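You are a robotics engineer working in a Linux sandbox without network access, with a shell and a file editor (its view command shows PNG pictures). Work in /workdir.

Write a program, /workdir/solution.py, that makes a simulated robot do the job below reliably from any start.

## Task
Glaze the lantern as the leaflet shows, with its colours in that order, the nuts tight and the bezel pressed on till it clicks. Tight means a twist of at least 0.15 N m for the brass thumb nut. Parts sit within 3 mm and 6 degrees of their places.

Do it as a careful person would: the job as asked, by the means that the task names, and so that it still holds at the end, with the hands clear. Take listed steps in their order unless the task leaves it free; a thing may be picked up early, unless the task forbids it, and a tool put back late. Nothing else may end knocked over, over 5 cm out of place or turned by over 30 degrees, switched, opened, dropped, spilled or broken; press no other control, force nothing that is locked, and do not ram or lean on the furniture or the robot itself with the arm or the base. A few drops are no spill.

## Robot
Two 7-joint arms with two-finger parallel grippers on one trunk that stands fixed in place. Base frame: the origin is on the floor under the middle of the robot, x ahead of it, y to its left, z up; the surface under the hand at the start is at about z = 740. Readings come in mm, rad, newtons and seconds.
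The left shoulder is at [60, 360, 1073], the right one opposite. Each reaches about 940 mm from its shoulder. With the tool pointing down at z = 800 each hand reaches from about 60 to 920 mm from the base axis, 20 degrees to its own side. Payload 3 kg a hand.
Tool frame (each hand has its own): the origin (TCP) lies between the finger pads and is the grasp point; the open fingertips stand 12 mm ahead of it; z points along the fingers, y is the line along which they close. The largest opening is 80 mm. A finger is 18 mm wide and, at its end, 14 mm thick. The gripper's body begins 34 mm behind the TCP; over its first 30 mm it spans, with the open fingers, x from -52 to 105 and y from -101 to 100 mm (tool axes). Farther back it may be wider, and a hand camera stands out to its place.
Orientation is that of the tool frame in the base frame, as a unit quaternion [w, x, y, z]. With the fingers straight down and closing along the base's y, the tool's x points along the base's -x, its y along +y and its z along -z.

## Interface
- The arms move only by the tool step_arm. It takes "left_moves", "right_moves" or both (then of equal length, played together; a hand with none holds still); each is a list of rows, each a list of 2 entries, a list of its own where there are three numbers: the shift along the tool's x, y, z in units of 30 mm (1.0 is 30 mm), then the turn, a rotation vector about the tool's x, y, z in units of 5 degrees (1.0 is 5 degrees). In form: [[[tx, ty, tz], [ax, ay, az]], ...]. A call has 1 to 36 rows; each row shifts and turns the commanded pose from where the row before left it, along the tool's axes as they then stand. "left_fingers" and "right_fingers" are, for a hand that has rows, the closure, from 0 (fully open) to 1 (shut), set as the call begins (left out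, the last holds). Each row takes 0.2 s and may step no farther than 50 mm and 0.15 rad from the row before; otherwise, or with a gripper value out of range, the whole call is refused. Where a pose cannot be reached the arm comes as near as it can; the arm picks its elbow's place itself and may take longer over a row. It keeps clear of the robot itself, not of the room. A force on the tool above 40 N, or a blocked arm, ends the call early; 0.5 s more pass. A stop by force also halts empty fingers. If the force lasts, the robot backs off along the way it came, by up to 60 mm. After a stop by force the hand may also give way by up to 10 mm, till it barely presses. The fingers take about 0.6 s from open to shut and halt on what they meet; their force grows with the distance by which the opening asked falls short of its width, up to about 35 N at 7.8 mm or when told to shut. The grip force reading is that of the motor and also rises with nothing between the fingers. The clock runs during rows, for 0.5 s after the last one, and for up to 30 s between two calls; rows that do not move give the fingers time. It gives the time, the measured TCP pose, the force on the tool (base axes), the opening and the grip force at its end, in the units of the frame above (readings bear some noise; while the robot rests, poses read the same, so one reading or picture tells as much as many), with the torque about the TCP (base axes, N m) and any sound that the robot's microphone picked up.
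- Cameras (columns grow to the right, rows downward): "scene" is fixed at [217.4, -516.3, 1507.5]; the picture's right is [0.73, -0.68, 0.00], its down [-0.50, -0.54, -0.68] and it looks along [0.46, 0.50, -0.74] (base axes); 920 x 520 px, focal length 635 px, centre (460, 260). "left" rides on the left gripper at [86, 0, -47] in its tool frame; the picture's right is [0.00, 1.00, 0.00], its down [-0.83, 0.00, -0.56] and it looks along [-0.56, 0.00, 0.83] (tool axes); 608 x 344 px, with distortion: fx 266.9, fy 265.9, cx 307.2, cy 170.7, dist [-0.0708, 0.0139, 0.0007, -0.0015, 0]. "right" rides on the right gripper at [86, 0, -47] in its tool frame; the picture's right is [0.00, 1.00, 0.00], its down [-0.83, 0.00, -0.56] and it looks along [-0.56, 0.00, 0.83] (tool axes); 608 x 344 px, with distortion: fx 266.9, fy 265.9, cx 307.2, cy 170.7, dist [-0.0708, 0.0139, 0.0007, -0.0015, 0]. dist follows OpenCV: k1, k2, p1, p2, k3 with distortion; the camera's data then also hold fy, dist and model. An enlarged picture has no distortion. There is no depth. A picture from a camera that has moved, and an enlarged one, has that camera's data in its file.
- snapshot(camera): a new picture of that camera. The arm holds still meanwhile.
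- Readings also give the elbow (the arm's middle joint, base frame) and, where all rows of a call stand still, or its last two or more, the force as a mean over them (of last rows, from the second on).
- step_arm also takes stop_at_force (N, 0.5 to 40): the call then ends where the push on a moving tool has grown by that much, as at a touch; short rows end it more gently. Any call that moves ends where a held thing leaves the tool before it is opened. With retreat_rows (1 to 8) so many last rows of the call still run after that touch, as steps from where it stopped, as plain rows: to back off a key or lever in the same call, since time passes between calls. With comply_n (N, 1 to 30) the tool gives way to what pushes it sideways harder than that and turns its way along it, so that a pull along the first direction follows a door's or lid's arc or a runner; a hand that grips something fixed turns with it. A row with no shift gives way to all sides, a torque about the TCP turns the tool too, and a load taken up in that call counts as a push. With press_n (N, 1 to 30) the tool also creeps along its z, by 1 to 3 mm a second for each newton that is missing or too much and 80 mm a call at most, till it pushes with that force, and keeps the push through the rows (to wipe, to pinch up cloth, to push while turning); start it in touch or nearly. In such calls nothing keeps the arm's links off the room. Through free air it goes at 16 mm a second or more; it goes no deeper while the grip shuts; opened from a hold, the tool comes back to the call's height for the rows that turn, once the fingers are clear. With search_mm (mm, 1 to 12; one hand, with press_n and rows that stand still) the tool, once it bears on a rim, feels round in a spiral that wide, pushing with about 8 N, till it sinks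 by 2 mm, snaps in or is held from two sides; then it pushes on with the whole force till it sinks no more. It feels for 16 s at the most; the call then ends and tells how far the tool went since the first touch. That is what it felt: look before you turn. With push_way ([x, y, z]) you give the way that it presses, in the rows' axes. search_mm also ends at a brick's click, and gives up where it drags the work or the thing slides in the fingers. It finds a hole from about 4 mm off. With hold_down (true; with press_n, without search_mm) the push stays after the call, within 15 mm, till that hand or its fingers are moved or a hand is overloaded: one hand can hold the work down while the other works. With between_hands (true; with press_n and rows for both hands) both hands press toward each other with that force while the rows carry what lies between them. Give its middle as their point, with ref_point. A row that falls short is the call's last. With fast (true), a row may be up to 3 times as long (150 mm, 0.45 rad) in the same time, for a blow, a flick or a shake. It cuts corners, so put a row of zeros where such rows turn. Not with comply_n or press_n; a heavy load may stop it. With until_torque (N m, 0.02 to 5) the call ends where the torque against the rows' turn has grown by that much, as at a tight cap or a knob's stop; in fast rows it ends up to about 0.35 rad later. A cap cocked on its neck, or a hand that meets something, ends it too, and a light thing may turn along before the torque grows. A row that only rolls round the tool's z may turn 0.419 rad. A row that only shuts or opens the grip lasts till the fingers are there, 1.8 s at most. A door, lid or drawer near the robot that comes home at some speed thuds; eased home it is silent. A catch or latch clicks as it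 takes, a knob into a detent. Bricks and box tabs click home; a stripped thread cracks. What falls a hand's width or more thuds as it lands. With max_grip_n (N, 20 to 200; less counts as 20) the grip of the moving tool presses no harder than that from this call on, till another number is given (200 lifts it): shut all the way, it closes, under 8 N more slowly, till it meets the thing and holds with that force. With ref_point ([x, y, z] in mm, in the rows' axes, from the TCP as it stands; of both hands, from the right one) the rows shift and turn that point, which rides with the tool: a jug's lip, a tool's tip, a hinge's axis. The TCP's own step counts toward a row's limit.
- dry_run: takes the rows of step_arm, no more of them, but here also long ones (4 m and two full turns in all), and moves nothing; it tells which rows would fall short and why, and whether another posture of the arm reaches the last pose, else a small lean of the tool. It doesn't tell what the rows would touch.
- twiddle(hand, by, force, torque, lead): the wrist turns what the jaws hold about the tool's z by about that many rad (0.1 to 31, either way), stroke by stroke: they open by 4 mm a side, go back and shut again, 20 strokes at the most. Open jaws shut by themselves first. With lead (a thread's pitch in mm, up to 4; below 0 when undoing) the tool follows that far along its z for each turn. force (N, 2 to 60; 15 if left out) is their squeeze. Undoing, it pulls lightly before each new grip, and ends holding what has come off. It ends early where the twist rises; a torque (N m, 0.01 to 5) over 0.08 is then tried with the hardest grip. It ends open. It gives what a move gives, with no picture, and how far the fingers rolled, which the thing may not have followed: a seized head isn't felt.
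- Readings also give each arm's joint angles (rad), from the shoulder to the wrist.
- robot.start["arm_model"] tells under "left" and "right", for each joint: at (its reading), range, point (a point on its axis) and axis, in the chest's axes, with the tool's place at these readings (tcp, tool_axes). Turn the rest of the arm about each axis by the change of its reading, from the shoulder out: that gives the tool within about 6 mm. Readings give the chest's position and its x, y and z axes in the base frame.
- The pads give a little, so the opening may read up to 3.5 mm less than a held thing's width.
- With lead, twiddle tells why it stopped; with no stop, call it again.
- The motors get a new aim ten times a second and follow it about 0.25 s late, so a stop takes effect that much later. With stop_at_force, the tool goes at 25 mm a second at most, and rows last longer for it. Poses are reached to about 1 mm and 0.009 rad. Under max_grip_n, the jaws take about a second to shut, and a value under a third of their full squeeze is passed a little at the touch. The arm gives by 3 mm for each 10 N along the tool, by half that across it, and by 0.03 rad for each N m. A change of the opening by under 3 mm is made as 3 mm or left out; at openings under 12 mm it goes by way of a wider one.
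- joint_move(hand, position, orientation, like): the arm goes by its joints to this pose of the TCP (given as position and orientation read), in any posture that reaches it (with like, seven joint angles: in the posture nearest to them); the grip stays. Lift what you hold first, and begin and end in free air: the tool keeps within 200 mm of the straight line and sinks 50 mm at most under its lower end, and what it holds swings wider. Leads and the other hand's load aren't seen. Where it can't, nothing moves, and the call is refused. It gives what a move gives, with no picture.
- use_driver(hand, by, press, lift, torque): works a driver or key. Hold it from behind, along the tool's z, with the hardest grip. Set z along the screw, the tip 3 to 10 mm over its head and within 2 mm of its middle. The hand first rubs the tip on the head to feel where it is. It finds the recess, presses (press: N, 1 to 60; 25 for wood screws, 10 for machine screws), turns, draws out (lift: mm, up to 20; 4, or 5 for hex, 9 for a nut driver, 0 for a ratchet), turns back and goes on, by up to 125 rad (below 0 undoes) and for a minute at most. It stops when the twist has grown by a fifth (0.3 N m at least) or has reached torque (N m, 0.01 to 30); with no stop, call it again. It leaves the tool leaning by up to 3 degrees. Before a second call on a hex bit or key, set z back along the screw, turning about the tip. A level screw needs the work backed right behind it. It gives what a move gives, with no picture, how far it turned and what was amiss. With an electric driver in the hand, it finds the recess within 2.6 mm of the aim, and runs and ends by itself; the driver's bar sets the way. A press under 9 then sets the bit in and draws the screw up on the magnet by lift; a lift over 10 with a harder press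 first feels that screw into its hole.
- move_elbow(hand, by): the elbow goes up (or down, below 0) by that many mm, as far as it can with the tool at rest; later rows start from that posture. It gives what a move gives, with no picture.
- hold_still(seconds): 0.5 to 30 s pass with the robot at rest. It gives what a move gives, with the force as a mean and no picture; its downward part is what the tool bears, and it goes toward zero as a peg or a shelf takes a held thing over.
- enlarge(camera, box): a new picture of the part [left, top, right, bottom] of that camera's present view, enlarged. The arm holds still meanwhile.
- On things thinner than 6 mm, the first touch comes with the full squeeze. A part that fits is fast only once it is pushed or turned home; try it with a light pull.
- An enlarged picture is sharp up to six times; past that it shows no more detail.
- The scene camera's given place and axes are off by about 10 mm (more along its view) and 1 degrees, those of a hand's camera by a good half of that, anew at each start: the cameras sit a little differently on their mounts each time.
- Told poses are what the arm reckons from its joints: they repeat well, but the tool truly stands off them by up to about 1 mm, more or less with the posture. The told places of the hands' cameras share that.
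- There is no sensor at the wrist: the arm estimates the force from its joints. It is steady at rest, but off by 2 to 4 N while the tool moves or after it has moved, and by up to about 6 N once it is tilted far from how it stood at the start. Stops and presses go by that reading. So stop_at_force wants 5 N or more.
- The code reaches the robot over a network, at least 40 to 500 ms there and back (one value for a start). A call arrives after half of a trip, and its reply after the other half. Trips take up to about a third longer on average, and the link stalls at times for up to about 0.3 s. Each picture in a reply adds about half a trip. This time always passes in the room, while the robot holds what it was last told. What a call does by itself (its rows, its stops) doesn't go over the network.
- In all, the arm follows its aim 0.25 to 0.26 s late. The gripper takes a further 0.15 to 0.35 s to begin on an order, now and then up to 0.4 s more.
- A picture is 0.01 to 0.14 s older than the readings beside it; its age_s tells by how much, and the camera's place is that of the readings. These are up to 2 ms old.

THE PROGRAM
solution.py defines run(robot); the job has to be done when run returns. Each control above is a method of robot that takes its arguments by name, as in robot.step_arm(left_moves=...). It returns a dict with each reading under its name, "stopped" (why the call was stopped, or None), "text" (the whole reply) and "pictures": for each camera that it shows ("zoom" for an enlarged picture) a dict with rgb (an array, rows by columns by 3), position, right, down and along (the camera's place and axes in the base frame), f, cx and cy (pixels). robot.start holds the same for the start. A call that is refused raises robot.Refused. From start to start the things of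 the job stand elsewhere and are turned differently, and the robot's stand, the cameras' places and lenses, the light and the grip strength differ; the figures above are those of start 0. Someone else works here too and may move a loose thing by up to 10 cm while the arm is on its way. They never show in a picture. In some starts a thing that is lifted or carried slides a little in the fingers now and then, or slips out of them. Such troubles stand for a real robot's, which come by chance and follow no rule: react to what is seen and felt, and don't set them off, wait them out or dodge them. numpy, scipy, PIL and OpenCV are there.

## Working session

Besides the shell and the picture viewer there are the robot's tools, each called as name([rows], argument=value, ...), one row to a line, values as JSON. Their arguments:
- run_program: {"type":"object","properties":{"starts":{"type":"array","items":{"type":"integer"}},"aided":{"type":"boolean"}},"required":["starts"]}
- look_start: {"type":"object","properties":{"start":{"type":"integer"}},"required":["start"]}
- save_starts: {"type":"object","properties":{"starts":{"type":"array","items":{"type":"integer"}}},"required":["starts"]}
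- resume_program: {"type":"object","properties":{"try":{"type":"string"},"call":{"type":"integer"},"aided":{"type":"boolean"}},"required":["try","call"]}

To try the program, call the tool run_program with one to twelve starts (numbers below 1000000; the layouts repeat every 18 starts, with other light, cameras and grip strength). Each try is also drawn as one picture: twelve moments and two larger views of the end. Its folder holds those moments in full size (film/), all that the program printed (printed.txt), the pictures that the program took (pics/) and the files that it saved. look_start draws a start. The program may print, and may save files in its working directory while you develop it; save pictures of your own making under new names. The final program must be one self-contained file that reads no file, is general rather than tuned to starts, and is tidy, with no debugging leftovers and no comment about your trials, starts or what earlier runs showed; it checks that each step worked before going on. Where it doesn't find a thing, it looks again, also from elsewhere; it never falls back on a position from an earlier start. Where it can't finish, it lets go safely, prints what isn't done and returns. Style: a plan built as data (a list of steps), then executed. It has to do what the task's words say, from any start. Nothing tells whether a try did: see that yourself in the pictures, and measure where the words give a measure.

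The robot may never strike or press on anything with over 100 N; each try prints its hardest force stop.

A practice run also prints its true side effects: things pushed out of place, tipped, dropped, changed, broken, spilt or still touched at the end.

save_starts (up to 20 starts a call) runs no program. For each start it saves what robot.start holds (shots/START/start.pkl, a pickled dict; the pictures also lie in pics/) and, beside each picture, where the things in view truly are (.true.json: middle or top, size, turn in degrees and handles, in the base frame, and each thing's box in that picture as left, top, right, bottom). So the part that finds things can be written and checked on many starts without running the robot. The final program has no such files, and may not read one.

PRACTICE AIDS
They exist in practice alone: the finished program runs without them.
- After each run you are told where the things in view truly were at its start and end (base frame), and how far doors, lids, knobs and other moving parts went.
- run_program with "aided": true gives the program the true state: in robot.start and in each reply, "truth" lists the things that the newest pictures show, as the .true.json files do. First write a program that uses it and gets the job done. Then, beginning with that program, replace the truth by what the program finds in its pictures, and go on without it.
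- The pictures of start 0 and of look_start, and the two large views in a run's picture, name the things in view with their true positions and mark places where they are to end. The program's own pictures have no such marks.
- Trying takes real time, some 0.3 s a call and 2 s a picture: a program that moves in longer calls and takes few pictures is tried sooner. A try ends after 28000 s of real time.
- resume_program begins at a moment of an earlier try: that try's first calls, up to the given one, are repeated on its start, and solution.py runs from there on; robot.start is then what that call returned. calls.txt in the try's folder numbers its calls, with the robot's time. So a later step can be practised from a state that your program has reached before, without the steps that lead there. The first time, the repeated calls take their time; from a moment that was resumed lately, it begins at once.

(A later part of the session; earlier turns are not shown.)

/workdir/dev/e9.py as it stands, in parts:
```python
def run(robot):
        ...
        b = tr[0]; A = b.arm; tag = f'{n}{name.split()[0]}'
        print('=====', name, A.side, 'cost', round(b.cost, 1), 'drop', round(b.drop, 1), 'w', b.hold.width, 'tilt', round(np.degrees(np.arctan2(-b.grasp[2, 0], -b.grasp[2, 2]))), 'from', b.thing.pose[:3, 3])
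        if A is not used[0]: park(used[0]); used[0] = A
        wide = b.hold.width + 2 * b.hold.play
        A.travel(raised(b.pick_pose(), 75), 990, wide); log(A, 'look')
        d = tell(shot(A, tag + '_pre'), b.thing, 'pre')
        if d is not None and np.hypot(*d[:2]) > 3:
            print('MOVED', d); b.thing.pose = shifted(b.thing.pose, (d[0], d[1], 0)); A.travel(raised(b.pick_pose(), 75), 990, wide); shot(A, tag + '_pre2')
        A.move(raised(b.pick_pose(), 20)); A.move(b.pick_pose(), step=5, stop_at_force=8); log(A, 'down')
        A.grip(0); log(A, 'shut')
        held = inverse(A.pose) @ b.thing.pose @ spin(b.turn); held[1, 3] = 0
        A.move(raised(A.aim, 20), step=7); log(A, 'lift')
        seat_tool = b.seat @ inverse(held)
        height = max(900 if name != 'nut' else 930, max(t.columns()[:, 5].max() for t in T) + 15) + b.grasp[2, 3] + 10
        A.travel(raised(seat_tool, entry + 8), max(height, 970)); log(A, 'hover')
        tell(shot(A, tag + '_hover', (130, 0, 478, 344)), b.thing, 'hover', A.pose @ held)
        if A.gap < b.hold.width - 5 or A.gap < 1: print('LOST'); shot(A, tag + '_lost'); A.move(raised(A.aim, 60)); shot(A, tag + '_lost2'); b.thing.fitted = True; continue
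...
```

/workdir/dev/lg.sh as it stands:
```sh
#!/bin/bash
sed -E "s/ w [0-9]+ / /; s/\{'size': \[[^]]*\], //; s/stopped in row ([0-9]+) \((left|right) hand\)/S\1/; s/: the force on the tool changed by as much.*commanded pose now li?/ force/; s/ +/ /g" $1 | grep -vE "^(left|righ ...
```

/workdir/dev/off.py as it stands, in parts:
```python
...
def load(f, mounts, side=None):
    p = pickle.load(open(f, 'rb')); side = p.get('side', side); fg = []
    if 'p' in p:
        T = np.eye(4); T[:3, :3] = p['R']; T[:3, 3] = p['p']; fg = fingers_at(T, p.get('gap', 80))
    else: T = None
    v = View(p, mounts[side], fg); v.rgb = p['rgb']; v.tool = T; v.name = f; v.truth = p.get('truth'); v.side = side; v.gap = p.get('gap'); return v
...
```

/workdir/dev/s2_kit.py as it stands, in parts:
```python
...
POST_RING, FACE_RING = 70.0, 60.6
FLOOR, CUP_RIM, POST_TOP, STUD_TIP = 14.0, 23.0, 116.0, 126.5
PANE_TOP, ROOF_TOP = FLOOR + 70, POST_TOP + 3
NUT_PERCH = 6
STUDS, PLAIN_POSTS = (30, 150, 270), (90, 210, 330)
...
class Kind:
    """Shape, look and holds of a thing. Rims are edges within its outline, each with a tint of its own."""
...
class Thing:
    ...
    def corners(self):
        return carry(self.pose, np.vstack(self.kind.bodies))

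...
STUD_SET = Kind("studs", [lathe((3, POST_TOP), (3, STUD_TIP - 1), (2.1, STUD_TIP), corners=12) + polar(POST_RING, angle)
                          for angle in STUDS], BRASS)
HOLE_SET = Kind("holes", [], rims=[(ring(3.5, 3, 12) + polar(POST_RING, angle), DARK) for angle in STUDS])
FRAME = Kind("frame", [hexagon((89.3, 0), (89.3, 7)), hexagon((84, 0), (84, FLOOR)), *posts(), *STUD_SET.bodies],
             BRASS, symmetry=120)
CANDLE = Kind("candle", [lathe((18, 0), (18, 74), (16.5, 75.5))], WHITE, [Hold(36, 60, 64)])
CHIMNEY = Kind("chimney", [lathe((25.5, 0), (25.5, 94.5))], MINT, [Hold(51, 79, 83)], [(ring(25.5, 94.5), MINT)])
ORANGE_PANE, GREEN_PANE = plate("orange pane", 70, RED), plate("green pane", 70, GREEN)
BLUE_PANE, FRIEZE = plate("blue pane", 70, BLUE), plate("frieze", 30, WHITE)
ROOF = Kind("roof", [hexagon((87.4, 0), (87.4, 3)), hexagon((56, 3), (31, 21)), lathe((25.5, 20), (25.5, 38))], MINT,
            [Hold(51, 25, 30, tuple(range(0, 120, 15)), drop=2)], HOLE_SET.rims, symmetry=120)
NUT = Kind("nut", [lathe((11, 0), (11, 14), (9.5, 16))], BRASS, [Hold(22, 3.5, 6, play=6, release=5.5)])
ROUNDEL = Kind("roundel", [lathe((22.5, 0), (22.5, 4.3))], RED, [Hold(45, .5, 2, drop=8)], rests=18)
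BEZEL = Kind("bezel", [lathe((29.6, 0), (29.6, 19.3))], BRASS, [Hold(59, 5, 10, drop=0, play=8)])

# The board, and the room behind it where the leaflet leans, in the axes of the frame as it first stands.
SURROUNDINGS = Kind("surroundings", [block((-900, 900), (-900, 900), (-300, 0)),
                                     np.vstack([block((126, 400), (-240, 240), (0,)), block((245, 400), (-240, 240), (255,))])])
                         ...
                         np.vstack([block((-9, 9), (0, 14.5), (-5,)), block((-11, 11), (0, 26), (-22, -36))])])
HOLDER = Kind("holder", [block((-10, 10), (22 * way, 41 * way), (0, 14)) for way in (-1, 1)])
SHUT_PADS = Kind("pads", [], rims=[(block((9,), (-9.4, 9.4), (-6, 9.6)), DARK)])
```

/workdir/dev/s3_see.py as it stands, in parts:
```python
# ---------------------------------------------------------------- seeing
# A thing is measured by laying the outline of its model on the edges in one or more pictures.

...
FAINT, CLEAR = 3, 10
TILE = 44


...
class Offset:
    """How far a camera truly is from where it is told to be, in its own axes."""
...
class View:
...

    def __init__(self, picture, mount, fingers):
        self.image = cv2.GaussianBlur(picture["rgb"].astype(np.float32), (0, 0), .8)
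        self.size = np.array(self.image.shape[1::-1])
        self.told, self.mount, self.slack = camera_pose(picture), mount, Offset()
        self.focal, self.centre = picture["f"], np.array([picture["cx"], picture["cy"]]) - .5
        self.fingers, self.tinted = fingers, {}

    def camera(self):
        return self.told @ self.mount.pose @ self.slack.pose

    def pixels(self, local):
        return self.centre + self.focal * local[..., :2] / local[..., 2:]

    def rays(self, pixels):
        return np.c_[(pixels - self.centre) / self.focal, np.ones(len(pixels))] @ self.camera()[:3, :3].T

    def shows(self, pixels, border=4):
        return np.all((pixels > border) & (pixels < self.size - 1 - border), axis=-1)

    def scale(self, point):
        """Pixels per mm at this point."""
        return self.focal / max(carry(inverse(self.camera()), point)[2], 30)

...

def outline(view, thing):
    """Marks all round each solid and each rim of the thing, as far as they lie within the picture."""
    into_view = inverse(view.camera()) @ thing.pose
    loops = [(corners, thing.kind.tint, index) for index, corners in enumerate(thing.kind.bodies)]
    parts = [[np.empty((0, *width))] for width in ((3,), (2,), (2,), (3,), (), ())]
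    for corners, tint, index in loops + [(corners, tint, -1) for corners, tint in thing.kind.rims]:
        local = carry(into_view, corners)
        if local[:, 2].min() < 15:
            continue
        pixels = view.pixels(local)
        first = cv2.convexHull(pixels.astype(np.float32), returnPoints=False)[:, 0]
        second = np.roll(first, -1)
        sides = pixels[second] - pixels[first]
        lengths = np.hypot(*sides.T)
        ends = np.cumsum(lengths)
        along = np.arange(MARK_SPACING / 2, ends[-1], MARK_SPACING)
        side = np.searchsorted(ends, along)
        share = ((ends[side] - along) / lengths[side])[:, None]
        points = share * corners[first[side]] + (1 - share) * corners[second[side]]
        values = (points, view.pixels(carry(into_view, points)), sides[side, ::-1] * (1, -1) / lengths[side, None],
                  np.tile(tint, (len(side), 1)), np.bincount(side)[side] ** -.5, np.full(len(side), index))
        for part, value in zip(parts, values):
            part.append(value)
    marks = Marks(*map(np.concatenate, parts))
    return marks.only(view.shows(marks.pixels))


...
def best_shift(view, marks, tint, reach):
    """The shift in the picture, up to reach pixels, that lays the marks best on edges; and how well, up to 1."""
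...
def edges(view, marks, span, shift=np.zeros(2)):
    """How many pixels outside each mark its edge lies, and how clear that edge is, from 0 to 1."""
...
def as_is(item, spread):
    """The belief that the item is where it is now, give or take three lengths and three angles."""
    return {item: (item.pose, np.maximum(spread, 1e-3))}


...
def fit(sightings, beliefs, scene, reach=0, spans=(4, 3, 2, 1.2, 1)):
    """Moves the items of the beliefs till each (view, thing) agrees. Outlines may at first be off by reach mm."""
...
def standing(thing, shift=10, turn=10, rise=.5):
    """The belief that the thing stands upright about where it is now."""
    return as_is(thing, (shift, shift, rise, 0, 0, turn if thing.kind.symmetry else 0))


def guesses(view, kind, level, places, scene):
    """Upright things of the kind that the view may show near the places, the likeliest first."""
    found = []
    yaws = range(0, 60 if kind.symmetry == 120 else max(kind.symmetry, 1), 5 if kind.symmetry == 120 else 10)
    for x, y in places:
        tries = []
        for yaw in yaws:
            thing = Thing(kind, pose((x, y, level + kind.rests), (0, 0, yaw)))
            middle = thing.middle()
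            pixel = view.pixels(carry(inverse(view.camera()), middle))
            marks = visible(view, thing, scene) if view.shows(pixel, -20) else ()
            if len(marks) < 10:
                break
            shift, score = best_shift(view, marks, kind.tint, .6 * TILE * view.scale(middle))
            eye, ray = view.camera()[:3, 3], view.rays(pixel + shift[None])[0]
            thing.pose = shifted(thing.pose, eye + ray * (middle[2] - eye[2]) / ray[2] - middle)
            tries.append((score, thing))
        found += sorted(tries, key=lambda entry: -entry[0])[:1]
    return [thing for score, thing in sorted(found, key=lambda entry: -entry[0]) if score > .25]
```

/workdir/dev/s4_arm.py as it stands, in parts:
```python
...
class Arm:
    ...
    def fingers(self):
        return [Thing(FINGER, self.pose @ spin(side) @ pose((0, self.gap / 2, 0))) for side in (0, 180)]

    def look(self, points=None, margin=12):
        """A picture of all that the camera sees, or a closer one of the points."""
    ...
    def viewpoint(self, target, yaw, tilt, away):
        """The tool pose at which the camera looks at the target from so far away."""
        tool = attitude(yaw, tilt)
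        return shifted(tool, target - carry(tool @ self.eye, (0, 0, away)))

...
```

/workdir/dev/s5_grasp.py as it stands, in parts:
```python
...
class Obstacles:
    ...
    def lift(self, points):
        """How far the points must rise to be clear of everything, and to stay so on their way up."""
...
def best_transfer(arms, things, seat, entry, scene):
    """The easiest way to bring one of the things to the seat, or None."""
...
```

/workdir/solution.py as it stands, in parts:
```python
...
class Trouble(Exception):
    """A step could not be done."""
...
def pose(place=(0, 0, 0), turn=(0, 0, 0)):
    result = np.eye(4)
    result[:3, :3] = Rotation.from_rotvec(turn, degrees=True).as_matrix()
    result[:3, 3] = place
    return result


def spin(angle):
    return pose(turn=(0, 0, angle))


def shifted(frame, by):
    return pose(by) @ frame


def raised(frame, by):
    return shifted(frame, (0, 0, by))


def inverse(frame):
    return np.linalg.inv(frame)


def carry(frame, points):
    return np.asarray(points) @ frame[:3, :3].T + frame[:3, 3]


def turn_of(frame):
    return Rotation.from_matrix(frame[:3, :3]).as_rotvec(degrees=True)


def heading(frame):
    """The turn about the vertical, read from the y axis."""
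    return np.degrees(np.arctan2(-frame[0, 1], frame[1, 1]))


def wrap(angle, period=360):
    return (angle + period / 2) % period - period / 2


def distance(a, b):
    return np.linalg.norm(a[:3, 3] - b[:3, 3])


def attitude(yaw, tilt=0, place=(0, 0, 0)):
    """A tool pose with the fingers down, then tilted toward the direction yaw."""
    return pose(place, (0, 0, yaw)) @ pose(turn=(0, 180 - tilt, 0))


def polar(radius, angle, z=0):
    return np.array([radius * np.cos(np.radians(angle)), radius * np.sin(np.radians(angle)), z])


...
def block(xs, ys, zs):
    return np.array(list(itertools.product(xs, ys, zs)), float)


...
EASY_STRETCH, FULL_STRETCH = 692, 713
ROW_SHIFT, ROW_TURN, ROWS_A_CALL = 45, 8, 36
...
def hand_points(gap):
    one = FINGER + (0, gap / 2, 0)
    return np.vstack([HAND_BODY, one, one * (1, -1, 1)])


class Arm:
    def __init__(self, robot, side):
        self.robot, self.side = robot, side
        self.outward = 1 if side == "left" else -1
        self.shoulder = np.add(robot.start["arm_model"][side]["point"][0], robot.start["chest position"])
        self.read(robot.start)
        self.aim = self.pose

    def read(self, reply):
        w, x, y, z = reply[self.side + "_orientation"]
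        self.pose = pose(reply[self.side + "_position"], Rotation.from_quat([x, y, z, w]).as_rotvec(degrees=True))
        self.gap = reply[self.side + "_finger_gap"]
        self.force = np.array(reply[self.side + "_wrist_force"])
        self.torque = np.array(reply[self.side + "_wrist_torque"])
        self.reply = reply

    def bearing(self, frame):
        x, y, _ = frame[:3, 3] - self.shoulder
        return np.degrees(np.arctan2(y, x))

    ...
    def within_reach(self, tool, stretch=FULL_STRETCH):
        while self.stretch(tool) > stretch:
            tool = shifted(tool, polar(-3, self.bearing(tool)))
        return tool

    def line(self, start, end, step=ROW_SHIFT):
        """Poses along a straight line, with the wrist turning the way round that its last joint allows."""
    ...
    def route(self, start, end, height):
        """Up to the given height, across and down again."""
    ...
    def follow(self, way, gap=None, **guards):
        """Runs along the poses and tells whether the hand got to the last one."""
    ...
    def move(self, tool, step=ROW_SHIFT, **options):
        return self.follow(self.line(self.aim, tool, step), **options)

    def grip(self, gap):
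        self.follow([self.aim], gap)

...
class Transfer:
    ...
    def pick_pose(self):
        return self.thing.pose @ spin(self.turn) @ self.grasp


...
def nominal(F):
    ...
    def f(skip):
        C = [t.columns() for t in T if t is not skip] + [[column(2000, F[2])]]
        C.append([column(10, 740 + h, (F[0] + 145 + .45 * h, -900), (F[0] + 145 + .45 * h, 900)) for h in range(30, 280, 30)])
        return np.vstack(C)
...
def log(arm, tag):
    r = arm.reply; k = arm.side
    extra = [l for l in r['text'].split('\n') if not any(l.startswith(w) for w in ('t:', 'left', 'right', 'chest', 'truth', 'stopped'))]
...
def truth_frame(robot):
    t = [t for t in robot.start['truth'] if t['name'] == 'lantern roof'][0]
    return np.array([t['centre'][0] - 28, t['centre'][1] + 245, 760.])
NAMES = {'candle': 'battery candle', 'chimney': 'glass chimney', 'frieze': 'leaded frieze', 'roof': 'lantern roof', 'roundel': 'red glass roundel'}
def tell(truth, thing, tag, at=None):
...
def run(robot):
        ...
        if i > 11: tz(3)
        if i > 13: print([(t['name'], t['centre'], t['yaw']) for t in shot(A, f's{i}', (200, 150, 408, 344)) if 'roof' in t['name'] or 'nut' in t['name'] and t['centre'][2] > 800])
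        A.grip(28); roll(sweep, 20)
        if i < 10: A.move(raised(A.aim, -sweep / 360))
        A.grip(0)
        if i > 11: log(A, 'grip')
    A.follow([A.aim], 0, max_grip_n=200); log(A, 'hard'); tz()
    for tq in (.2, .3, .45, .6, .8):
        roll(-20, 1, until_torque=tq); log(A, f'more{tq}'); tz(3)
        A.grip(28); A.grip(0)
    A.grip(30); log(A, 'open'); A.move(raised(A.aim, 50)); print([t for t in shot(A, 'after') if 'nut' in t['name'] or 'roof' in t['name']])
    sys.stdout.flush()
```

```bash
cd /workdir; python3 - <<'EOF'
s = open('dev/s2_kit.py').read()
s = s.replace('''HOLDER = Kind(''', '''HAND = Kind("hand", [np.vstack([block((-19, 19), (-101, 101), (-34,)), block((-32, 32), (-101, 101), (-110,))]),
                     block((-52, -30), (-16, 16), (-81, -45)), block((19, 112), (-12, 12), (-83, -49))])
HOLDER = Kind(''')
s = s.replace('''
# The board, and''', '''PARTS = {ROOF: 1, ORANGE_PANE: 2, GREEN_PANE: 2, BLUE_PANE: 2, CANDLE: 1, FRIEZE: 6, BEZEL: 1, ROUNDEL: 1, NUT: 3,
         CHIMNEY: 1}

# The board, and''')
open('dev/s2_kit.py', 'w').write(s)
s = open('dev/s3_see.py').read()
a = s.index('def guesses(')
s = s[:a] + '''def guesses(view, kind, level, places):
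    """Upright things of the kind that the view may show near the places, the likeliest first."""
    found, eye = [], view.camera()[:3, 3]
    for x, y in places:
        tries = []
        for yaw in {0: [0], 120: range(0, 60, 5), 180: range(0, 180, 10)}[kind.symmetry]:
            thing = Thing(kind, pose((x, y, level + kind.rests), (0, 0, yaw)))
            middle = carry(thing.pose, kind.bodies[0].mean(0))
            pixel = view.pixels(carry(inverse(view.camera()), middle))
            if not view.shows(pixel, -20):
                break
            marks = outline(view, thing, 1)
            if len(marks) < 10:
                break
            shift, score = best_shift(view, marks, kind.tint, .6 * TILE * view.scale(middle))
            ray = view.rays(pixel + shift[None])[0]
            thing.pose = shifted(thing.pose, eye + ray * (middle[2] - eye[2]) / ray[2] - middle)
            tries.append((score, thing))
        found += sorted(tries, key=lambda entry: -entry[0])[:1]
    return [thing for score, thing in sorted(found, key=lambda entry: -entry[0]) if score > .25]


def tiles(low, high):
    return list(itertools.product(*(np.arange(low[i], high[i], TILE) for i in (0, 1))))


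def turn_to_match(views, thing, detail, scene):
    """Of the two ways in which a hexagon with three studs or holes can stand, takes the one that the views show."""
    others = [other for other in scene if other is not thing]
    thing.pose = max((thing.pose @ spin(turn) for turn in (0, 60)),
                     key=lambda way: support(views, Thing(detail, way), others, 1))
    thing.pose = thing.pose @ spin(wrap(heading(thing.pose), 120) - heading(thing.pose))


def apart(a, b):
    """Whether two things can both stand where they are."""
    ends = [np.sort(np.abs(np.vstack(thing.kind.bodies)).max(0)[:2]) for thing in (a, b)]
    return np.hypot(*(a.pose - b.pose)[:2, 3]) > .8 * sum(max(narrow, .6 * wide) for narrow, wide in ends)


def recognise(views, kind, count, level, places, scene):
    """Up to so many upright things of the kind that the views agree on and that the scene does not hold yet."""
    known = [thing for thing in scene if thing.kind in PARTS or thing.kind is FRAME]
    rated = []
    for view in views:
        fresh = []
        for thing in guesses(view, kind, level, places):
            if len(fresh) < count + 3 and all(apart(thing, other) for other in known + fresh):
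                fresh.append(thing)
        for thing in fresh:
            fit([(each, thing) for each in views], standing(thing), scene, spans=(5, 4, 3, 2))
            rated.append((support(views, thing, scene), thing))
    found = []
    for share, thing in sorted(rated, key=lambda entry: -entry[0]):
        if share > RECOGNISED and len(found) < count and all(apart(thing, other) for other in known + found):
            found.append(thing)
    return found

'''
s = s.replace('def outline(view, thing):\n    """Marks all round each solid and each rim of the thing, as far as they lie within the picture."""', 'def outline(view, thing, most=None):\n    """Marks all round the solids and rims of the thing, as far as they lie within the picture."""')
s = s.replace("in loops + [(corners, tint, -1) for corners, tint in thing.kind.rims]:", "in (loops + [(corners, tint, -1) for corners, tint in thing.kind.rims])[:most]:")
s = s.replace("TILE = 44\n", "RECOGNISED, SEEN = .4, .25\nTILE = 44\n")
open('dev/s3_see.py', 'w').write(s)
EOF
cat > dev/s6_job.py <<'EOF'

# ---------------------------------------------------------------- the job

BOARD_GUESS = 760
TOUCH, SNAP_FORCE, TIGHT = 9, 32, .3
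MOUNT_SPREAD, SLACK_SPREAD, IN_HAND_SPREAD = (5, 5, 5, .7, .7, .7), (.5, .5, .5, .1, .1, .1), (2.5, 2.5, 5, 3, 3, 1.5)
NUDGES = ((0, 0), (0, 0), (0, .8), (0, -.8), (.8, 0), (-.8, 0))


class Lost(Trouble):
    """A thing is not where it was thought to be."""


class Job:
    def __init__(self, robot):
        self.arms = self.left, self.right = Arm(robot, "left"), Arm(robot, "right")
        self.scene, self.frame, self.level = [], None, BOARD_GUESS
        self.held = self.taken_from = None

    def all_of(self, kind, fitted=False):
        return [thing for thing in self.scene if thing.kind is kind and thing.fitted == fitted]

    def other(self, arm):
        return self.left if arm is self.right else self.right

    # Getting about

    def travel(self, arm, tool, gap=None, load=None):
        """Moves the hand, and the load that it holds, over everything to the pose."""
        if np.allclose(arm.aim, tool, atol=.5):
            return
        points = np.vstack([hand_points(80)] + ([carry(self.held, np.vstack(load.kind.bodies))] if load else []))
        depth = max(-(points @ end[2, :3]).min() for end in (arm.aim, tool))
        top = max((thing.corners()[:, 2].max() for thing in self.scene if thing is not load and thing.kind is not SURROUNDINGS),
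                  default=self.level + 200)
        for _ in range(2):
            if arm.follow(arm.route(arm.aim, tool, top + depth + 15) + [tool], gap):
                return
            if load and arm.gap < load.kind.holds[0].width / 3:
                raise Lost(f"the {load.kind.name} slipped out")
        raise Trouble(f"the {arm.side} arm did not get through")

    def park(self, arm):
        self.travel(arm, attitude(0, 0, (420, 440 * arm.outward, self.level + 290)))

    def look_from(self, arm, target, yaw, tilt, away, points=None):
        """Takes the hand to where it sees the target, as nearly as it can, and takes a picture."""
        tool = arm.viewpoint(target, yaw, tilt, away)
        tool = raised(tool, Obstacles(self.scene).lift(carry(raised(tool, -25), hand_points(80))))
        self.travel(arm, arm.within_reach(tool, EASY_STRETCH), 0)
        return arm.look(points)

    # Finding things

    def find_frame(self):
        for arm, x, y in ((self.right, 600, -100), (self.left, 600, 150), (self.right, 500, -350)):
            self.park(self.other(arm))
            self.travel(arm, attitude(0, 0, (x, y, self.level + 360)), 0)
            view = arm.look()
            for frame in guesses(view, FRAME, self.level, tiles((400, -600), (1000, 600)))[:3]:
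                fit([(view, frame)], standing(frame), [])
                if support([view], frame, []) > SEEN:
                    frame.fitted = True
                    return frame
        raise Trouble("the lantern's frame was not found")

    def calibrate(self):
        """Looks at the frame from all sides and at the fingers, to learn where it and the two cameras truly are."""
        middle, views, pads = carry(self.frame.pose, (0, 0, 70)), [], []
        for arm in (self.right, self.left):
            self.park(self.other(arm))
            for turn, tilt, away, aside in ((-50, 0, 260, 60), (20, 15, 300, -110), (95, -5, 260, 70), (165, -15, 250, -40)):
                yaw = arm.bearing(middle) - arm.outward * turn
                views.append(self.look_from(arm, middle + polar(aside, yaw + 90), yaw, tilt, away, self.frame.corners()))
                if tilt > 0:
                    thing = Thing(SHUT_PADS, arm.pose)
                    pads.append((arm.look(carry(arm.pose, SHUT_PADS.rims[0][0]), 35), thing))
                    pads[-1][0].fingers = []
        beliefs = standing(self.frame, 20, 5, 15) | as_is(self.left.mount, MOUNT_SPREAD) | as_is(self.right.mount, MOUNT_SPREAD)
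        for view in views:
            beliefs |= as_is(view.slack, SLACK_SPREAD)
        sightings = [(view, self.frame) for view in views]
        fit(sightings, beliefs, [], 22, (5, 5, 4, 3))
        fit(sightings + pads, beliefs, [], 4, (3, 2, 1.2, 1))
        turn_to_match(views, self.frame, STUD_SET, self.scene)
        self.level = self.frame.pose[2, 3]

    def missing(self):
        counts = {kind: count - sum(thing.kind is kind for thing in self.scene) for kind, count in PARTS.items()}
        return {kind: count for kind, count in counts.items() if count}

    def search(self, sites, reach):
        """Looks at the sites, from more sides if need be, till all missing things are found."""
        views = {index: [] for index in range(len(sites))}
        for turns in ((0, 50), (-50,), (100,)):
            for index, site in enumerate(sites):
                arm = min(self.arms, key=lambda each: np.linalg.norm(site - each.shoulder))
                self.park(self.other(arm))
                views[index] += [self.look_from(arm, site, arm.bearing(site) - arm.outward * turn, 0, 340) for turn in turns]
            places = [place for place in tiles(np.min(sites, 0) - reach, np.max(sites, 0) + reach)
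                      if place[0] < self.frame.pose[0, 3] + 150]
            pictures = sum(views.values(), [])
            for kind, count in self.missing().items():
                for thing in recognise(pictures, kind, count, self.level, places, self.scene):
                    if kind is ROOF:
                        turn_to_match(pictures, thing, HOLE_SET, self.scene)
                    self.scene.append(thing)
            if not self.missing():
                return

    def search_board(self):
        self.search([self.frame.pose[:3, 3] + (-50, y, 20) for y in (200, -200)], 220)

    def survey(self):
        self.frame = self.find_frame()
        ahead = self.frame.pose @ spin(wrap(heading(self.frame.pose), 60) - heading(self.frame.pose))
        self.scene += [self.frame, Thing(SURROUNDINGS, ahead)]
        self.calibrate()
        self.scene[1].pose[2, 3] = self.level
        self.search_board()
        self.scene += [Thing(HOLDER, thing.pose) for thing in self.scene if thing.kind.symmetry == 180]

    def find_again(self, arm, thing):
        arm.grip(arm.gap + 12)
        self.scene.remove(thing)
        self.search([np.array([*thing.pose[:2, 3], self.level + 20])], 160)
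        if self.missing():
            self.search_board()

    def inspect(self, arm, thing, base, belief):
        """Measures the thing and what it is fitted on with both cameras; tells how well the thing shows."""
        watcher, before = self.other(arm), base.pose
        points = np.vstack([thing.corners(), base.corners()])
        side = self.look_from(watcher, carry(self.frame.pose, (0, 0, 130)), -60 * watcher.outward, 34, 400, points)
        side.fingers += [*arm.fingers(), Thing(HAND, arm.pose)]
        views = [arm.look(points), side]
        beliefs = standing(base, 1.5, .5, .7) | as_is(side.slack, 2 * np.array(SLACK_SPREAD))
        fit([(view, base) for view in views], beliefs, self.scene, 0, (4, 3, 2))
        fit([(view, thing) for view in views], belief, self.scene, 12, (4, 3))
        fit([(view, each) for view in views for each in (thing, base)], beliefs | belief, self.scene, 0, (2, 1.2, 1))
        for each in self.scene:
            if each.fitted and each not in (thing, base):
                each.pose = base.pose @ inverse(before) @ each.pose
        return support(views, thing, self.scene)

    # Fitting one thing

    def seat(self, step):
        return self.all_of(step.on, True)[0].pose @ step.seat

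    def choose(self, step, later):
        """The best transfer for the step. Of the last two things of a kind, the other must reach its seat too."""
        def best(for_step, things, without=None):
            scene = [thing for thing in self.scene if thing is not without]
            return best_transfer(self.arms, things, self.seat(for_step), for_step.entry, scene)

        things = self.all_of(step.kind)
        if not things:
            raise Trouble(f"no {step.kind.name} was found")
        if len(things) == 2:
            last = next(each for each in later if each.kind is step.kind)
            pairs = [(best(step, [one]), best(last, [other], one)) for one, other in (things, things[::-1])]
            transfer = min(pairs, key=lambda pair: sum(each.cost if each else 1000 for each in pair))[0]
        else:
            transfer = best(step, things)
        if not transfer:
            raise Trouble(f"the {step.kind.name} cannot be brought to its seat")
        return transfer

    def check_grip(self, transfer):
        width = transfer.hold.width
        if not max(.8, width - 4) < transfer.arm.gap < width + 2:
            self.held = None
            raise Lost(f"the {transfer.thing.kind.name} is not in the fingers")

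    def pick(self, transfer):
        arm, thing, hold = transfer.arm, transfer.thing, transfer.hold
        if (thing.pose - self.frame.pose)[1, 3] * arm.outward < 60 or self.other(arm).aim[0, 3] > self.frame.pose[0, 3] - 100:
            self.park(self.other(arm))
        self.travel(arm, raised(transfer.pick_pose(), 70), hold.width + 2 * hold.play)
        expected, view = thing.pose, arm.look(thing.corners(), 30)
        fit([(view, thing)], standing(thing, 2, 2), self.scene, 5)
        if support([view], thing, self.scene) < SEEN or distance(expected, thing.pose) > 5:
            raise Lost(f"the {thing.kind.name} is not where it was")
        arm.move(raised(transfer.pick_pose(), 22))
        if not arm.move(transfer.pick_pose(), 5, stop_at_force=TOUCH + 3):
            raise Lost(f"something is in the way to the {thing.kind.name}")
        arm.grip(0)
        self.check_grip(transfer)
        self.taken_from = thing.pose @ spin(transfer.picking.turn)
        self.held = inverse(arm.pose) @ self.taken_from
        self.held[1, 3] = 0
        arm.move(raised(arm.aim, 20), 7)
        self.check_grip(transfer)

    def insert(self, transfer, step):
        """Holds the thing over its seat, measures both, and lowers it. Where it catches, it is lifted and tried anew."""
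        arm, thing = transfer.arm, transfer.thing
        base, hand = self.all_of(step.on, True)[0], hand_points(transfer.hold.width + transfer.hold.release)
        obstacles = Obstacles([each for each in self.scene if each is not thing])

        def seated(nudge=(0, 0)):
            return self.seat(step) @ pose((*nudge, 0)) @ spin(transfer.placing.turn) @ inverse(self.held)

        clear = max(step.entry, transfer.placing.lift)
        self.travel(arm, raised(seated(), clear + 14), load=thing)
        for nudge in NUDGES:
            for _ in range(3):
                self.check_grip(transfer)
                thing.pose = arm.pose @ self.held
                before = seated()
                self.inspect(arm, thing, base, as_is(thing, IN_HAND_SPREAD))
                self.held = inverse(arm.pose) @ thing.pose
                if np.hypot(*(before - seated())[:2, 3]) < 2.5:
                    break
                arm.move(raised(seated(), clear + 14))
            tool = seated(nudge)
            rest = max(step.perch, obstacles.lift(carry(raised(tool, step.perch), hand)) + step.perch)
            end = rest if rest > step.perch else rest - 2
            arm.move(raised(tool, clear + 4))
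            mouth = raised(tool, max(clear - 6, end))
            arm.follow(arm.line(arm.aim, mouth, 2) + arm.line(mouth, raised(tool, end), 5), stop_at_force=TOUCH)
            self.check_grip(transfer)
            if arm.pose[2, 3] - tool[2, 3] < rest + 2.5:
                return
            arm.move(raised(arm.aim, tool[2, 3] + clear + 14 - arm.aim[2, 3]), 8)
        raise Trouble(f"the {thing.kind.name} does not go in")

    def release(self, transfer):
        arm = transfer.arm
        arm.grip(transfer.hold.width + transfer.hold.release)
        self.held = None
        over = raised(arm.aim, 24)
        arm.follow(arm.line(arm.aim, over, 8) + arm.line(over, arm.within_reach(raised(over, 50))))

    def confirm(self, transfer, step):
        """Looks whether the thing sits in its place."""
        arm, thing, base = transfer.arm, transfer.thing, self.all_of(step.on, True)[0]
        for turn in (-40, 40, None):
            thing.pose = self.seat(step) @ spin(transfer.placing.turn)
            shown = self.inspect(arm, thing, base, standing(thing, .7, .5, 4))
            if shown > SEEN and distance(thing.pose, self.seat(step)) < 2.5:
                thing.fitted = True
                return
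            if turn:
                site = thing.middle()
                self.look_from(arm, site, arm.bearing(site) + turn, 0, 220)
        raise Trouble(f"the {thing.kind.name} is not seen in its place")

    def put_back(self, transfer):
        arm = transfer.arm
        tool = self.taken_from @ inverse(self.held)
        self.park(self.other(arm))
        self.travel(arm, raised(tool, 25), load=transfer.thing)
        arm.move(raised(tool, -1), 3, stop_at_force=TOUCH)
        transfer.thing.pose = self.taken_from
        self.release(transfer)

    def do(self, step, later):
        for _ in range(5):
            transfer = self.choose(step, later)
            try:
                self.pick(transfer)
                self.insert(transfer, step)
                for action in step.fasten:
                    action(self, transfer, step)
                self.release(transfer)
                self.confirm(transfer, step)
                return
            except Lost:
                self.held = None
                self.find_again(transfer.arm, transfer.thing)
            except Trouble:
                if self.held is not None:
                    self.put_back(transfer)
                raise
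        raise Trouble(f"the {step.kind.name} could not be held")

    # Fastening

    def screw_down(self, transfer, step):
        """Turns the nut clockwise, stroke by stroke, till it stops the hand twice running."""
        arm, stroke = transfer.arm, transfer.placing.stroke
        axis = pose(self.seat(step)[:3, 3])
        start = self.seat(step) @ pose((0, 0, NUT_PERCH)) @ spin(transfer.placing.turn) @ inverse(self.held)

        def arc(first, last, row):
            angles = np.linspace(first, last, int(np.ceil(max(abs(last - first), 1) / row)) + 1)[1:]
            return [axis @ spin(-angle) @ inverse(axis) @ start for angle in angles]

        stops = 0
        for _ in range(int(9 * 360 / stroke)):
            arm.follow(arc(0, stroke, 3 if stops else ROW_TURN), until_torque=TIGHT)
            turned = wrap(heading(start) - heading(arm.pose))
            stops = stops + 1 if arm.reply["stopped"] and (turned < 20 or not stops) else 0
            if stops == 3:
                arm.follow(arc(turned, turned + 10, 3))
                return
            arm.grip(transfer.hold.width + transfer.hold.release)
            arm.follow(arc(turned, 0, 22), fast=True)
            arm.grip(transfer.hold.width - 6)
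            self.check_grip(transfer)

    def press_home(self, transfer, step):
        """Presses the bezel down till it clicks."""
        arm = transfer.arm
        for _ in range(3):
            arm.move(raised(arm.aim, -14), 1, stop_at_force=SNAP_FORCE)
            if "snap" in arm.reply["text"] or "click" in arm.reply["text"]:
                return


@dataclass
class Step:
    """Fit a thing of this kind. Entry and perch tell how far over its seat it meets the lantern and comes to rest."""
    kind: Kind
    on: Kind
    seat: np.ndarray
    entry: float
    perch: float = 0
    fasten: tuple = ()


def in_face(angle, height):
    return pose(polar(FACE_RING, angle, height), (0, 0, angle))


PLAN = [
    Step(CANDLE, FRAME, pose((0, 0, FLOOR)), CUP_RIM - FLOOR),
    Step(CHIMNEY, FRAME, pose((0, 0, FLOOR)), 91),
    *(Step(pane, FRAME, in_face(angle, FLOOR), POST_TOP - FLOOR)
      for pane, angle in zip((ORANGE_PANE, GREEN_PANE, BLUE_PANE) * 2, (180, 240, 300, 0, 60, 120))),
    *(Step(FRIEZE, FRAME, in_face(angle, PANE_TOP), POST_TOP - PANE_TOP) for angle in (0, 60, 300, 120, 240, 180)),
    Step(ROOF, FRAME, pose((0, 0, POST_TOP)), STUD_TIP - POST_TOP),
    *(Step(NUT, FRAME, pose(polar(POST_RING, angle, ROOF_TOP)), STUD_TIP - ROOF_TOP, NUT_PERCH, (Job.screw_down,))
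      for angle in STUDS),
    Step(ROUNDEL, ROOF, pose((0, 0, 35.3)), 3),
    Step(BEZEL, ROOF, pose((0, 0, 22.3)), 17.5, 3.2, (Job.press_home,)),
]


def run(robot):
    job, to_do = Job(robot), list(PLAN)
    try:
        job.survey()
        while to_do:
            job.do(to_do[0], to_do[1:])
            to_do.pop(0)
    except (Trouble, robot.Refused) as trouble:
        print(f"Stopped: {trouble}. Not fitted: {', '.join(step.kind.name for step in to_do)}.")
    for arm in job.arms:
        job.park(arm)
    if not to_do:
        print("The lantern is glazed.")
EOF
cat > dev/trace.py <<'EOF'


# ======== development tracing
import sys, time, pickle, os, traceback
T0 = time.time(); LOG = None; JOB = None; NPIC = [0]; CALLS = [0]; TRUTH = [[]]; LASTT = [0]
def say(*a): print(f'{LASTT[0]:4.0f}', *a, file=LOG, flush=True)
def six(T): return np.r_[T[:3, 3], turn_of(T)]
def fmt(v, n=1): return '[' + ' '.join(f'{x:.{n}f}' for x in np.ravel(v)) + ']'
class Spy:
    def __init__(s, r): s.r = r; s.start = r.start; s.Refused = r.Refused
    def __getattr__(s, name):
        def call(**kw):
            r = getattr(s.r, name)(**kw); CALLS[0] += 1; LASTT[0] = r.get('t', LASTT[0])
            if name == 'enlarge': TRUTH[0] = r.get('truth') or []
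            h = [l for l in r['text'].split('\n') if l.startswith('heard')]
            if h: say('   HEARD', h)
            return r
        return call
def wrapm(cls, name):
    def deco(f):
        old = getattr(cls, name); setattr(cls, name, lambda s, *a, **k: f(old, s, *a, **k))
    return deco
@wrapm(Arm, 'follow')
def _(old, s, way, gap=None, **g):
    ok = old(s, way, gap, **g); r = s.reply; e = six(inverse(way[-1]) @ s.pose)
    tag = 'F' if 'stop_at_force' in g else 'T' if 'until_torque' in g else 'g' if gap is not None and len(way) == 1 else 'm'
    say(f'   .{tag}', s.side[0], len(way), 'ok' if ok else 'NO', fmt(s.pose[:3, 3]), f'y{heading(s.pose):.0f}', 'e', fmt(s.pose[:3, 3] - way[-1][:3, 3]), f'{np.linalg.norm(e[3:]):.1f}', 'F', fmt(r[s.side + '_wrist_force'], 0), f'Tz {s.torque[2]:.2f} gap {s.gap}', (r['stopped'] or '')[:90].replace('stopped in ', ''))
    return ok
@wrapm(Arm, 'look')
def _(old, s, *a, **k):
    real = s.robot.enlarge; got = {}
    class Once:
        def enlarge(_, **kw): got.update(real(**kw)); return got
    keep, s.robot = s.robot, Once(); v = old(s, *a, **k); s.robot = keep
    NPIC[0] += 1; v.n = NPIC[0]; pic = dict(got['pictures']['zoom']); rgb = pic.pop('rgb')
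    cv2.imwrite(f'v{v.n:03d}.png', rgb[:, :, ::-1])
    pic.update(side=s.side, tool=s.pose, gap=s.gap, mount=s.mount.pose, truth=TRUTH[0], scene=dump_scene(JOB), other=(JOB.other(s).pose, JOB.other(s).gap))
    pickle.dump(pic, open(f'v{v.n:03d}.pkl', 'wb')); return v
def dump_scene(j): return [(t.kind.name, t.pose.copy(), t.fitted) for t in j.scene]
NAMES = {'candle': 'battery candle', 'chimney': 'glass chimney', 'frieze': 'leaded frieze', 'roof': 'lantern roof', 'roundel': 'red glass roundel'}
def vs_truth(t, truth=None):
    n = NAMES.get(t.kind.name, t.kind.name.replace(' ', ' lantern ')); c = [x for x in truth or TRUTH[0] if x['name'] == n]
    if not c: return ''
    mid = carry(t.pose, [0, 0, {'candle': 45, 'chimney': 47.3, 'frieze': 15, 'roof': 19, 'roundel': 2.1}.get(t.kind.name, 35)])
    x = min(c, key=lambda x: np.linalg.norm(x['centre'] - mid)); return 'true-est ' + fmt(x['centre'] - mid) + (f" tilt {x['tilt']}" if x.get('tilt') else '')
_support = support
def support(views, thing, scene, *a):
    s = _support(views, thing, scene, *a)
    if hasattr(views[0], 'n') and not QUIET[0]: say('   sup', thing.kind.name, [v.n for v in views], f'{s:.2f}')
    return s
QUIET = [0]
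_recognise = recognise
def recognise(views, kind, *a):
    QUIET[0] = 1; t0 = time.time(); found = _recognise(views, kind, *a); QUIET[0] = 0
    say(' found', kind.name, f'{time.time() - t0:.0f}s', *[fmt(t.pose[:2, 3] - JOB.frame.pose[:2, 3], 0) + f'{wrap(heading(t.pose), t.kind.symmetry or 1):.0f}/{_support(views, t, JOB.scene):.2f}' for t in found]); return found
@wrapm(Job, 'calibrate')
def _(old, s):
    old(s); say('CAL', fmt(six(s.frame.pose), 2), 'L', fmt(six(s.left.mount.pose), 2), 'R', fmt(six(s.right.mount.pose), 2))
@wrapm(Job, 'choose')
def _(old, s, step, later):
    b = old(s, step, later); tilt = np.degrees(np.arctan2(-b.grasp[2, 0], -b.grasp[2, 2]))
    say(f'== {len(PLAN) - len(later) - 1} {step.kind.name} {heading(step.seat):.0f} {b.arm.side} cost {b.cost:.0f} w{b.hold.width} tilt {tilt:.0f} drop {b.placing.lift:.1f} stroke {b.placing.stroke} from', fmt((b.thing.pose - s.frame.pose)[:2, 3], 0), f'call {CALLS[0]} wall {time.time() - T0:.0f}'); return b
@wrapm(Job, 'pick')
def _(old, s, b):
    before = b.thing.pose
    try: old(s, b)
    finally: say(' pick d', fmt(six(inverse(before) @ b.thing.pose)), vs_truth(b.thing))
@wrapm(Job, 'inspect')
def _(old, s, arm, thing, base, belief):
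    a, b = thing.pose, base.pose; r = old(s, arm, thing, base, belief)
    say(' hover' if s.held is not None else ' check', f'v{NPIC[0]} sup {r:.2f} d', fmt(six(inverse(a) @ thing.pose)), 'base d', fmt(six(inverse(b) @ base.pose)[[0, 1, 2, 5]]), 'at', fmt(np.r_[base.pose[:3, 3], heading(base.pose)]), vs_truth(thing)); return r
@wrapm(Job, 'find_again')
def _(old, s, arm, thing): say(' LOST', sys.exc_info()[1]); old(s, arm, thing)
@wrapm(Job, 'do')
def _(old, s, step, later):
    pickle.dump(dict(call=CALLS[0], npic=NPIC[0], done=len(PLAN) - len(later) - 1, scene=dump_scene(s), level=s.level, arms=[dict(aim=a.aim, mount=a.mount.pose, eye=a.eye, shoulder=a.shoulder, lens={k: v for k, v in a.lens.items() if k != 'rgb'}) for a in s.arms]), open(f'state{len(PLAN) - len(later) - 1:02d}.pkl', 'wb'))
    if len(PLAN) - len(later) - 1 >= STOP: raise Trouble('dev stop')
    old(s, step, later)
@wrapm(Job, '__init__')
def _(old, s, robot):
    global JOB; JOB = s; old(s, robot)
@wrapm(Job, 'survey')
def _(old, s):
    if not STATE: return old(s)
    K = {k.name: k for k in globals().values() if isinstance(k, Kind)}
    s.scene = [Thing(K[n], p, f) for n, p, f in STATE['scene']]; s.frame = s.scene[0]; s.level = STATE['level']
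    for a, d in zip(s.arms, STATE['arms']): a.aim, a.mount.pose, a.eye, a.shoulder = d['aim'], d['mount'], d['eye'], d['shoulder']
_run = run; FULL = list(PLAN)
def run(robot):
    global LOG; LOG = open('log.txt', 'w')
    if STATE:
        robot.start = dict(robot.start); CALLS[0] = STATE['call']; NPIC[0] = STATE['npic']
        if 'left_position' not in robot.start: robot.start = robot.hold_still(seconds=.5); CALLS[0] += 1
        robot.start['arm_model'] = {s: dict(point=[[60, y, 0]]) for s, y in (('left', 360), ('right', -360))}; robot.start['chest position'] = [0, 0, 1073]
        robot.start['pictures'] = {s: dict(d['lens'], rgb=np.zeros((344, 608, 3))) for s, d in zip(('left', 'right'), STATE['arms'])}
        old = Job.do; Job.do = lambda s, step, later: old(s, step, later) if len(PLAN) - len(later) - 1 >= STATE['done'] else None
    try: _run(Spy(robot))
    except Exception: say(traceback.format_exc()); raise
    say('END', f'wall {time.time() - T0:.0f}')
EOF
cat > dev/build.sh <<'EOF'
#!/bin/bash
# build.sh final | build.sh dev [STOP] [state.pkl]
cd /workdir; cat dev/s[0-9]_*.py > solution.py
if [ "$1" != final ]; then cat dev/trace.py >> solution.py; echo "STOP = ${2:-99}" >> solution.py
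if [ -n "$3" ]; then python3 -c "
import pickle;b=open('$3','rb').read();print('STATE = pickle.loads(%r)'%b);import sys;print('resume at call',pickle.loads(b)['call'],file=sys.stderr)" >> solution.py; else echo "STATE = None" >> solution.py; fi; fi
python3 -c "import solution" && wc -l solution.py
EOF
cat > dev/s0_head.py <<'EOF'
"""Glazes the lantern: candle, chimney, six panes, six friezes, roof, three nuts, roundel and bezel.

The hand cameras find the parts by fitting models to edges. For each step of PLAN a grasp is chosen that fits both
at the part and at its seat; the part is measured over its seat by both cameras, lowered by feel, and checked there.
"""
EOF
chmod +x dev/build.sh; dev/build.sh dev 3
```

```text
1180 solution.py
```

```bash
cd /workdir; wc -l solution.py dev/s[0-9]_*.py; cat > dev/t4.py <<'EOF'
import pickle, time, sys, glob
for f in 's1_geom s2_kit s3_see off layout'.split(): exec(open(f'dev/{f}.py').read())
CAL = pickle.load(open('dev/cal009.pkl', 'rb'))
for s in (0, 8, 13):
    F = FS(s); mounts = {k: Offset(v) for k, v in CAL[s].items()}
    v = load(f'runs/009_start{s}/survey.pkl', mounts, 'right'); t0 = time.time()
    g = guesses(v, FRAME, 760, tiles((400, -600), (1000, 600))); print(s, 'frame', (g[0].pose[:3, 3] - F).round(), round(time.time() - t0, 1))
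    scene = [Thing(FRAME, pose(F), True), Thing(SURROUNDINGS, pose(F))]; N = nominal(F)
    places = tiles(F + (-270, -420, 0), F + (150, 420, 0))
    for kind, count in PARTS.items():
        t0 = time.time(); found = recognise([v], kind, count, 760, places, scene); scene += found
        print('  ', kind.name, f'{time.time() - t0:.1f}s', len(found), '/', count, [(round(min(distance(t.pose, n.pose) for n in N if n.kind is kind), 1), round(float(support([v], t, scene)), 2)) for t in found])
EOF
python3 dev/t4.py 2>&1 | sed 's/np.float64//g'
```

```text
  1180 solution.py
     5 dev/s0_head.py
    98 dev/s1_geom.py
   102 dev/s2_kit.py
   256 dev/s3_see.py
   144 dev/s4_arm.py
   120 dev/s5_grasp.py
   354 dev/s6_job.py
  2259 total
0 frame [4. 1. 0.] 5.0
   roof 3.8s 1 / 1 [((2.8), 0.7)]
   orange pane 3.9s 2 / 2 [((1.6), 0.86), ((1.1), 0.68)]
   green pane 4.0s 2 / 2 [((3.8), 0.64), ((1.2), 0.61)]
   blue pane 3.8s 2 / 2 [((1.1), 0.72), ((0.9), 0.46)]
   candle 0.2s 1 / 1 [((3.3), 0.57)]
   frieze 3.0s 6 / 6 [((1.2), 0.93), ((1.0), 0.88), ((0.9), 0.88), ((1.2), 0.87), ((1.3), 0.71), ((371.9), 0.65)]
   bezel 0.2s 1 / 1 [((3.7), 0.63)]
   roundel 0.2s 1 / 1 [((1.4), 0.75)]
   nut 0.2s 3 / 3 [((2.3), 0.67), ((2.3), 0.67), ((2.4), 0.58)]
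   chimney 0.3s 1 / 1 [((5.0), 0.42)]
8 frame [ 2. -1.  0.] 5.0
   roof 3.6s 1 / 1 [((3.0), 0.74)]
   orange pane 3.5s 2 / 2 [((1.2), 0.8), ((0.4), 0.77)]
   green pane 3.6s 2 / 2 [((0.9), 0.6), ((1.4), 0.46)]
   blue pane 3.5s 2 / 2 [((0.3), 0.74), ((1.5), 0.73)]
   candle 0.2s 1 / 1 [((1.6), 0.81)]
   frieze 2.8s 6 / 6 [((1.8), 0.85), ((2.3), 0.84), ((2.8), 0.63), ((7.6), 0.61), ((5.4), 0.58), ((3.5), 0.5)]
   bezel 0.2s 1 / 1 [((3.4), 0.5)]
   roundel 0.2s 1 / 1 [((1.0), 0.95)]
   nut 0.2s 3 / 3 [((1.7), 0.83), ((1.7), 0.75), ((0.9), 0.67)]
   chimney 0.3s 1 / 1 [((3.1), 0.49)]
13 frame [3. 3. 0.] 4.8
   roof 3.8s 1 / 1 [((3.3), 0.64)]
   orange pane 3.6s 2 / 2 [((0.9), 0.68), ((0.7), 0.68)]
   green pane 3.6s 2 / 2 [((1.1), 0.7), ((0.9), 0.54)]
   blue pane 3.6s 2 / 2 [((1.4), 0.73), ((1.6), 0.72)]
   candle 0.2s 1 / 1 [((4.7), 0.52)]
   frieze 2.9s 6 / 6 [((1.6), 1.0), ((1.8), 0.93), ((1.4), 0.93), ((2.0), 0.87), ((2.2), 0.8), ((1.6), 0.8)]
   bezel 0.2s 1 / 1 [((6.2), 0.69)]
   roundel 0.2s 1 / 1 [((2.6), 0.72)]
   nut 0.2s 3 / 3 [((3.1), 0.58), ((3.2), 0.42), ((2.9), 0.42)]
   chimney 0.3s 1 / 1 [((7.5), 0.41)]
```

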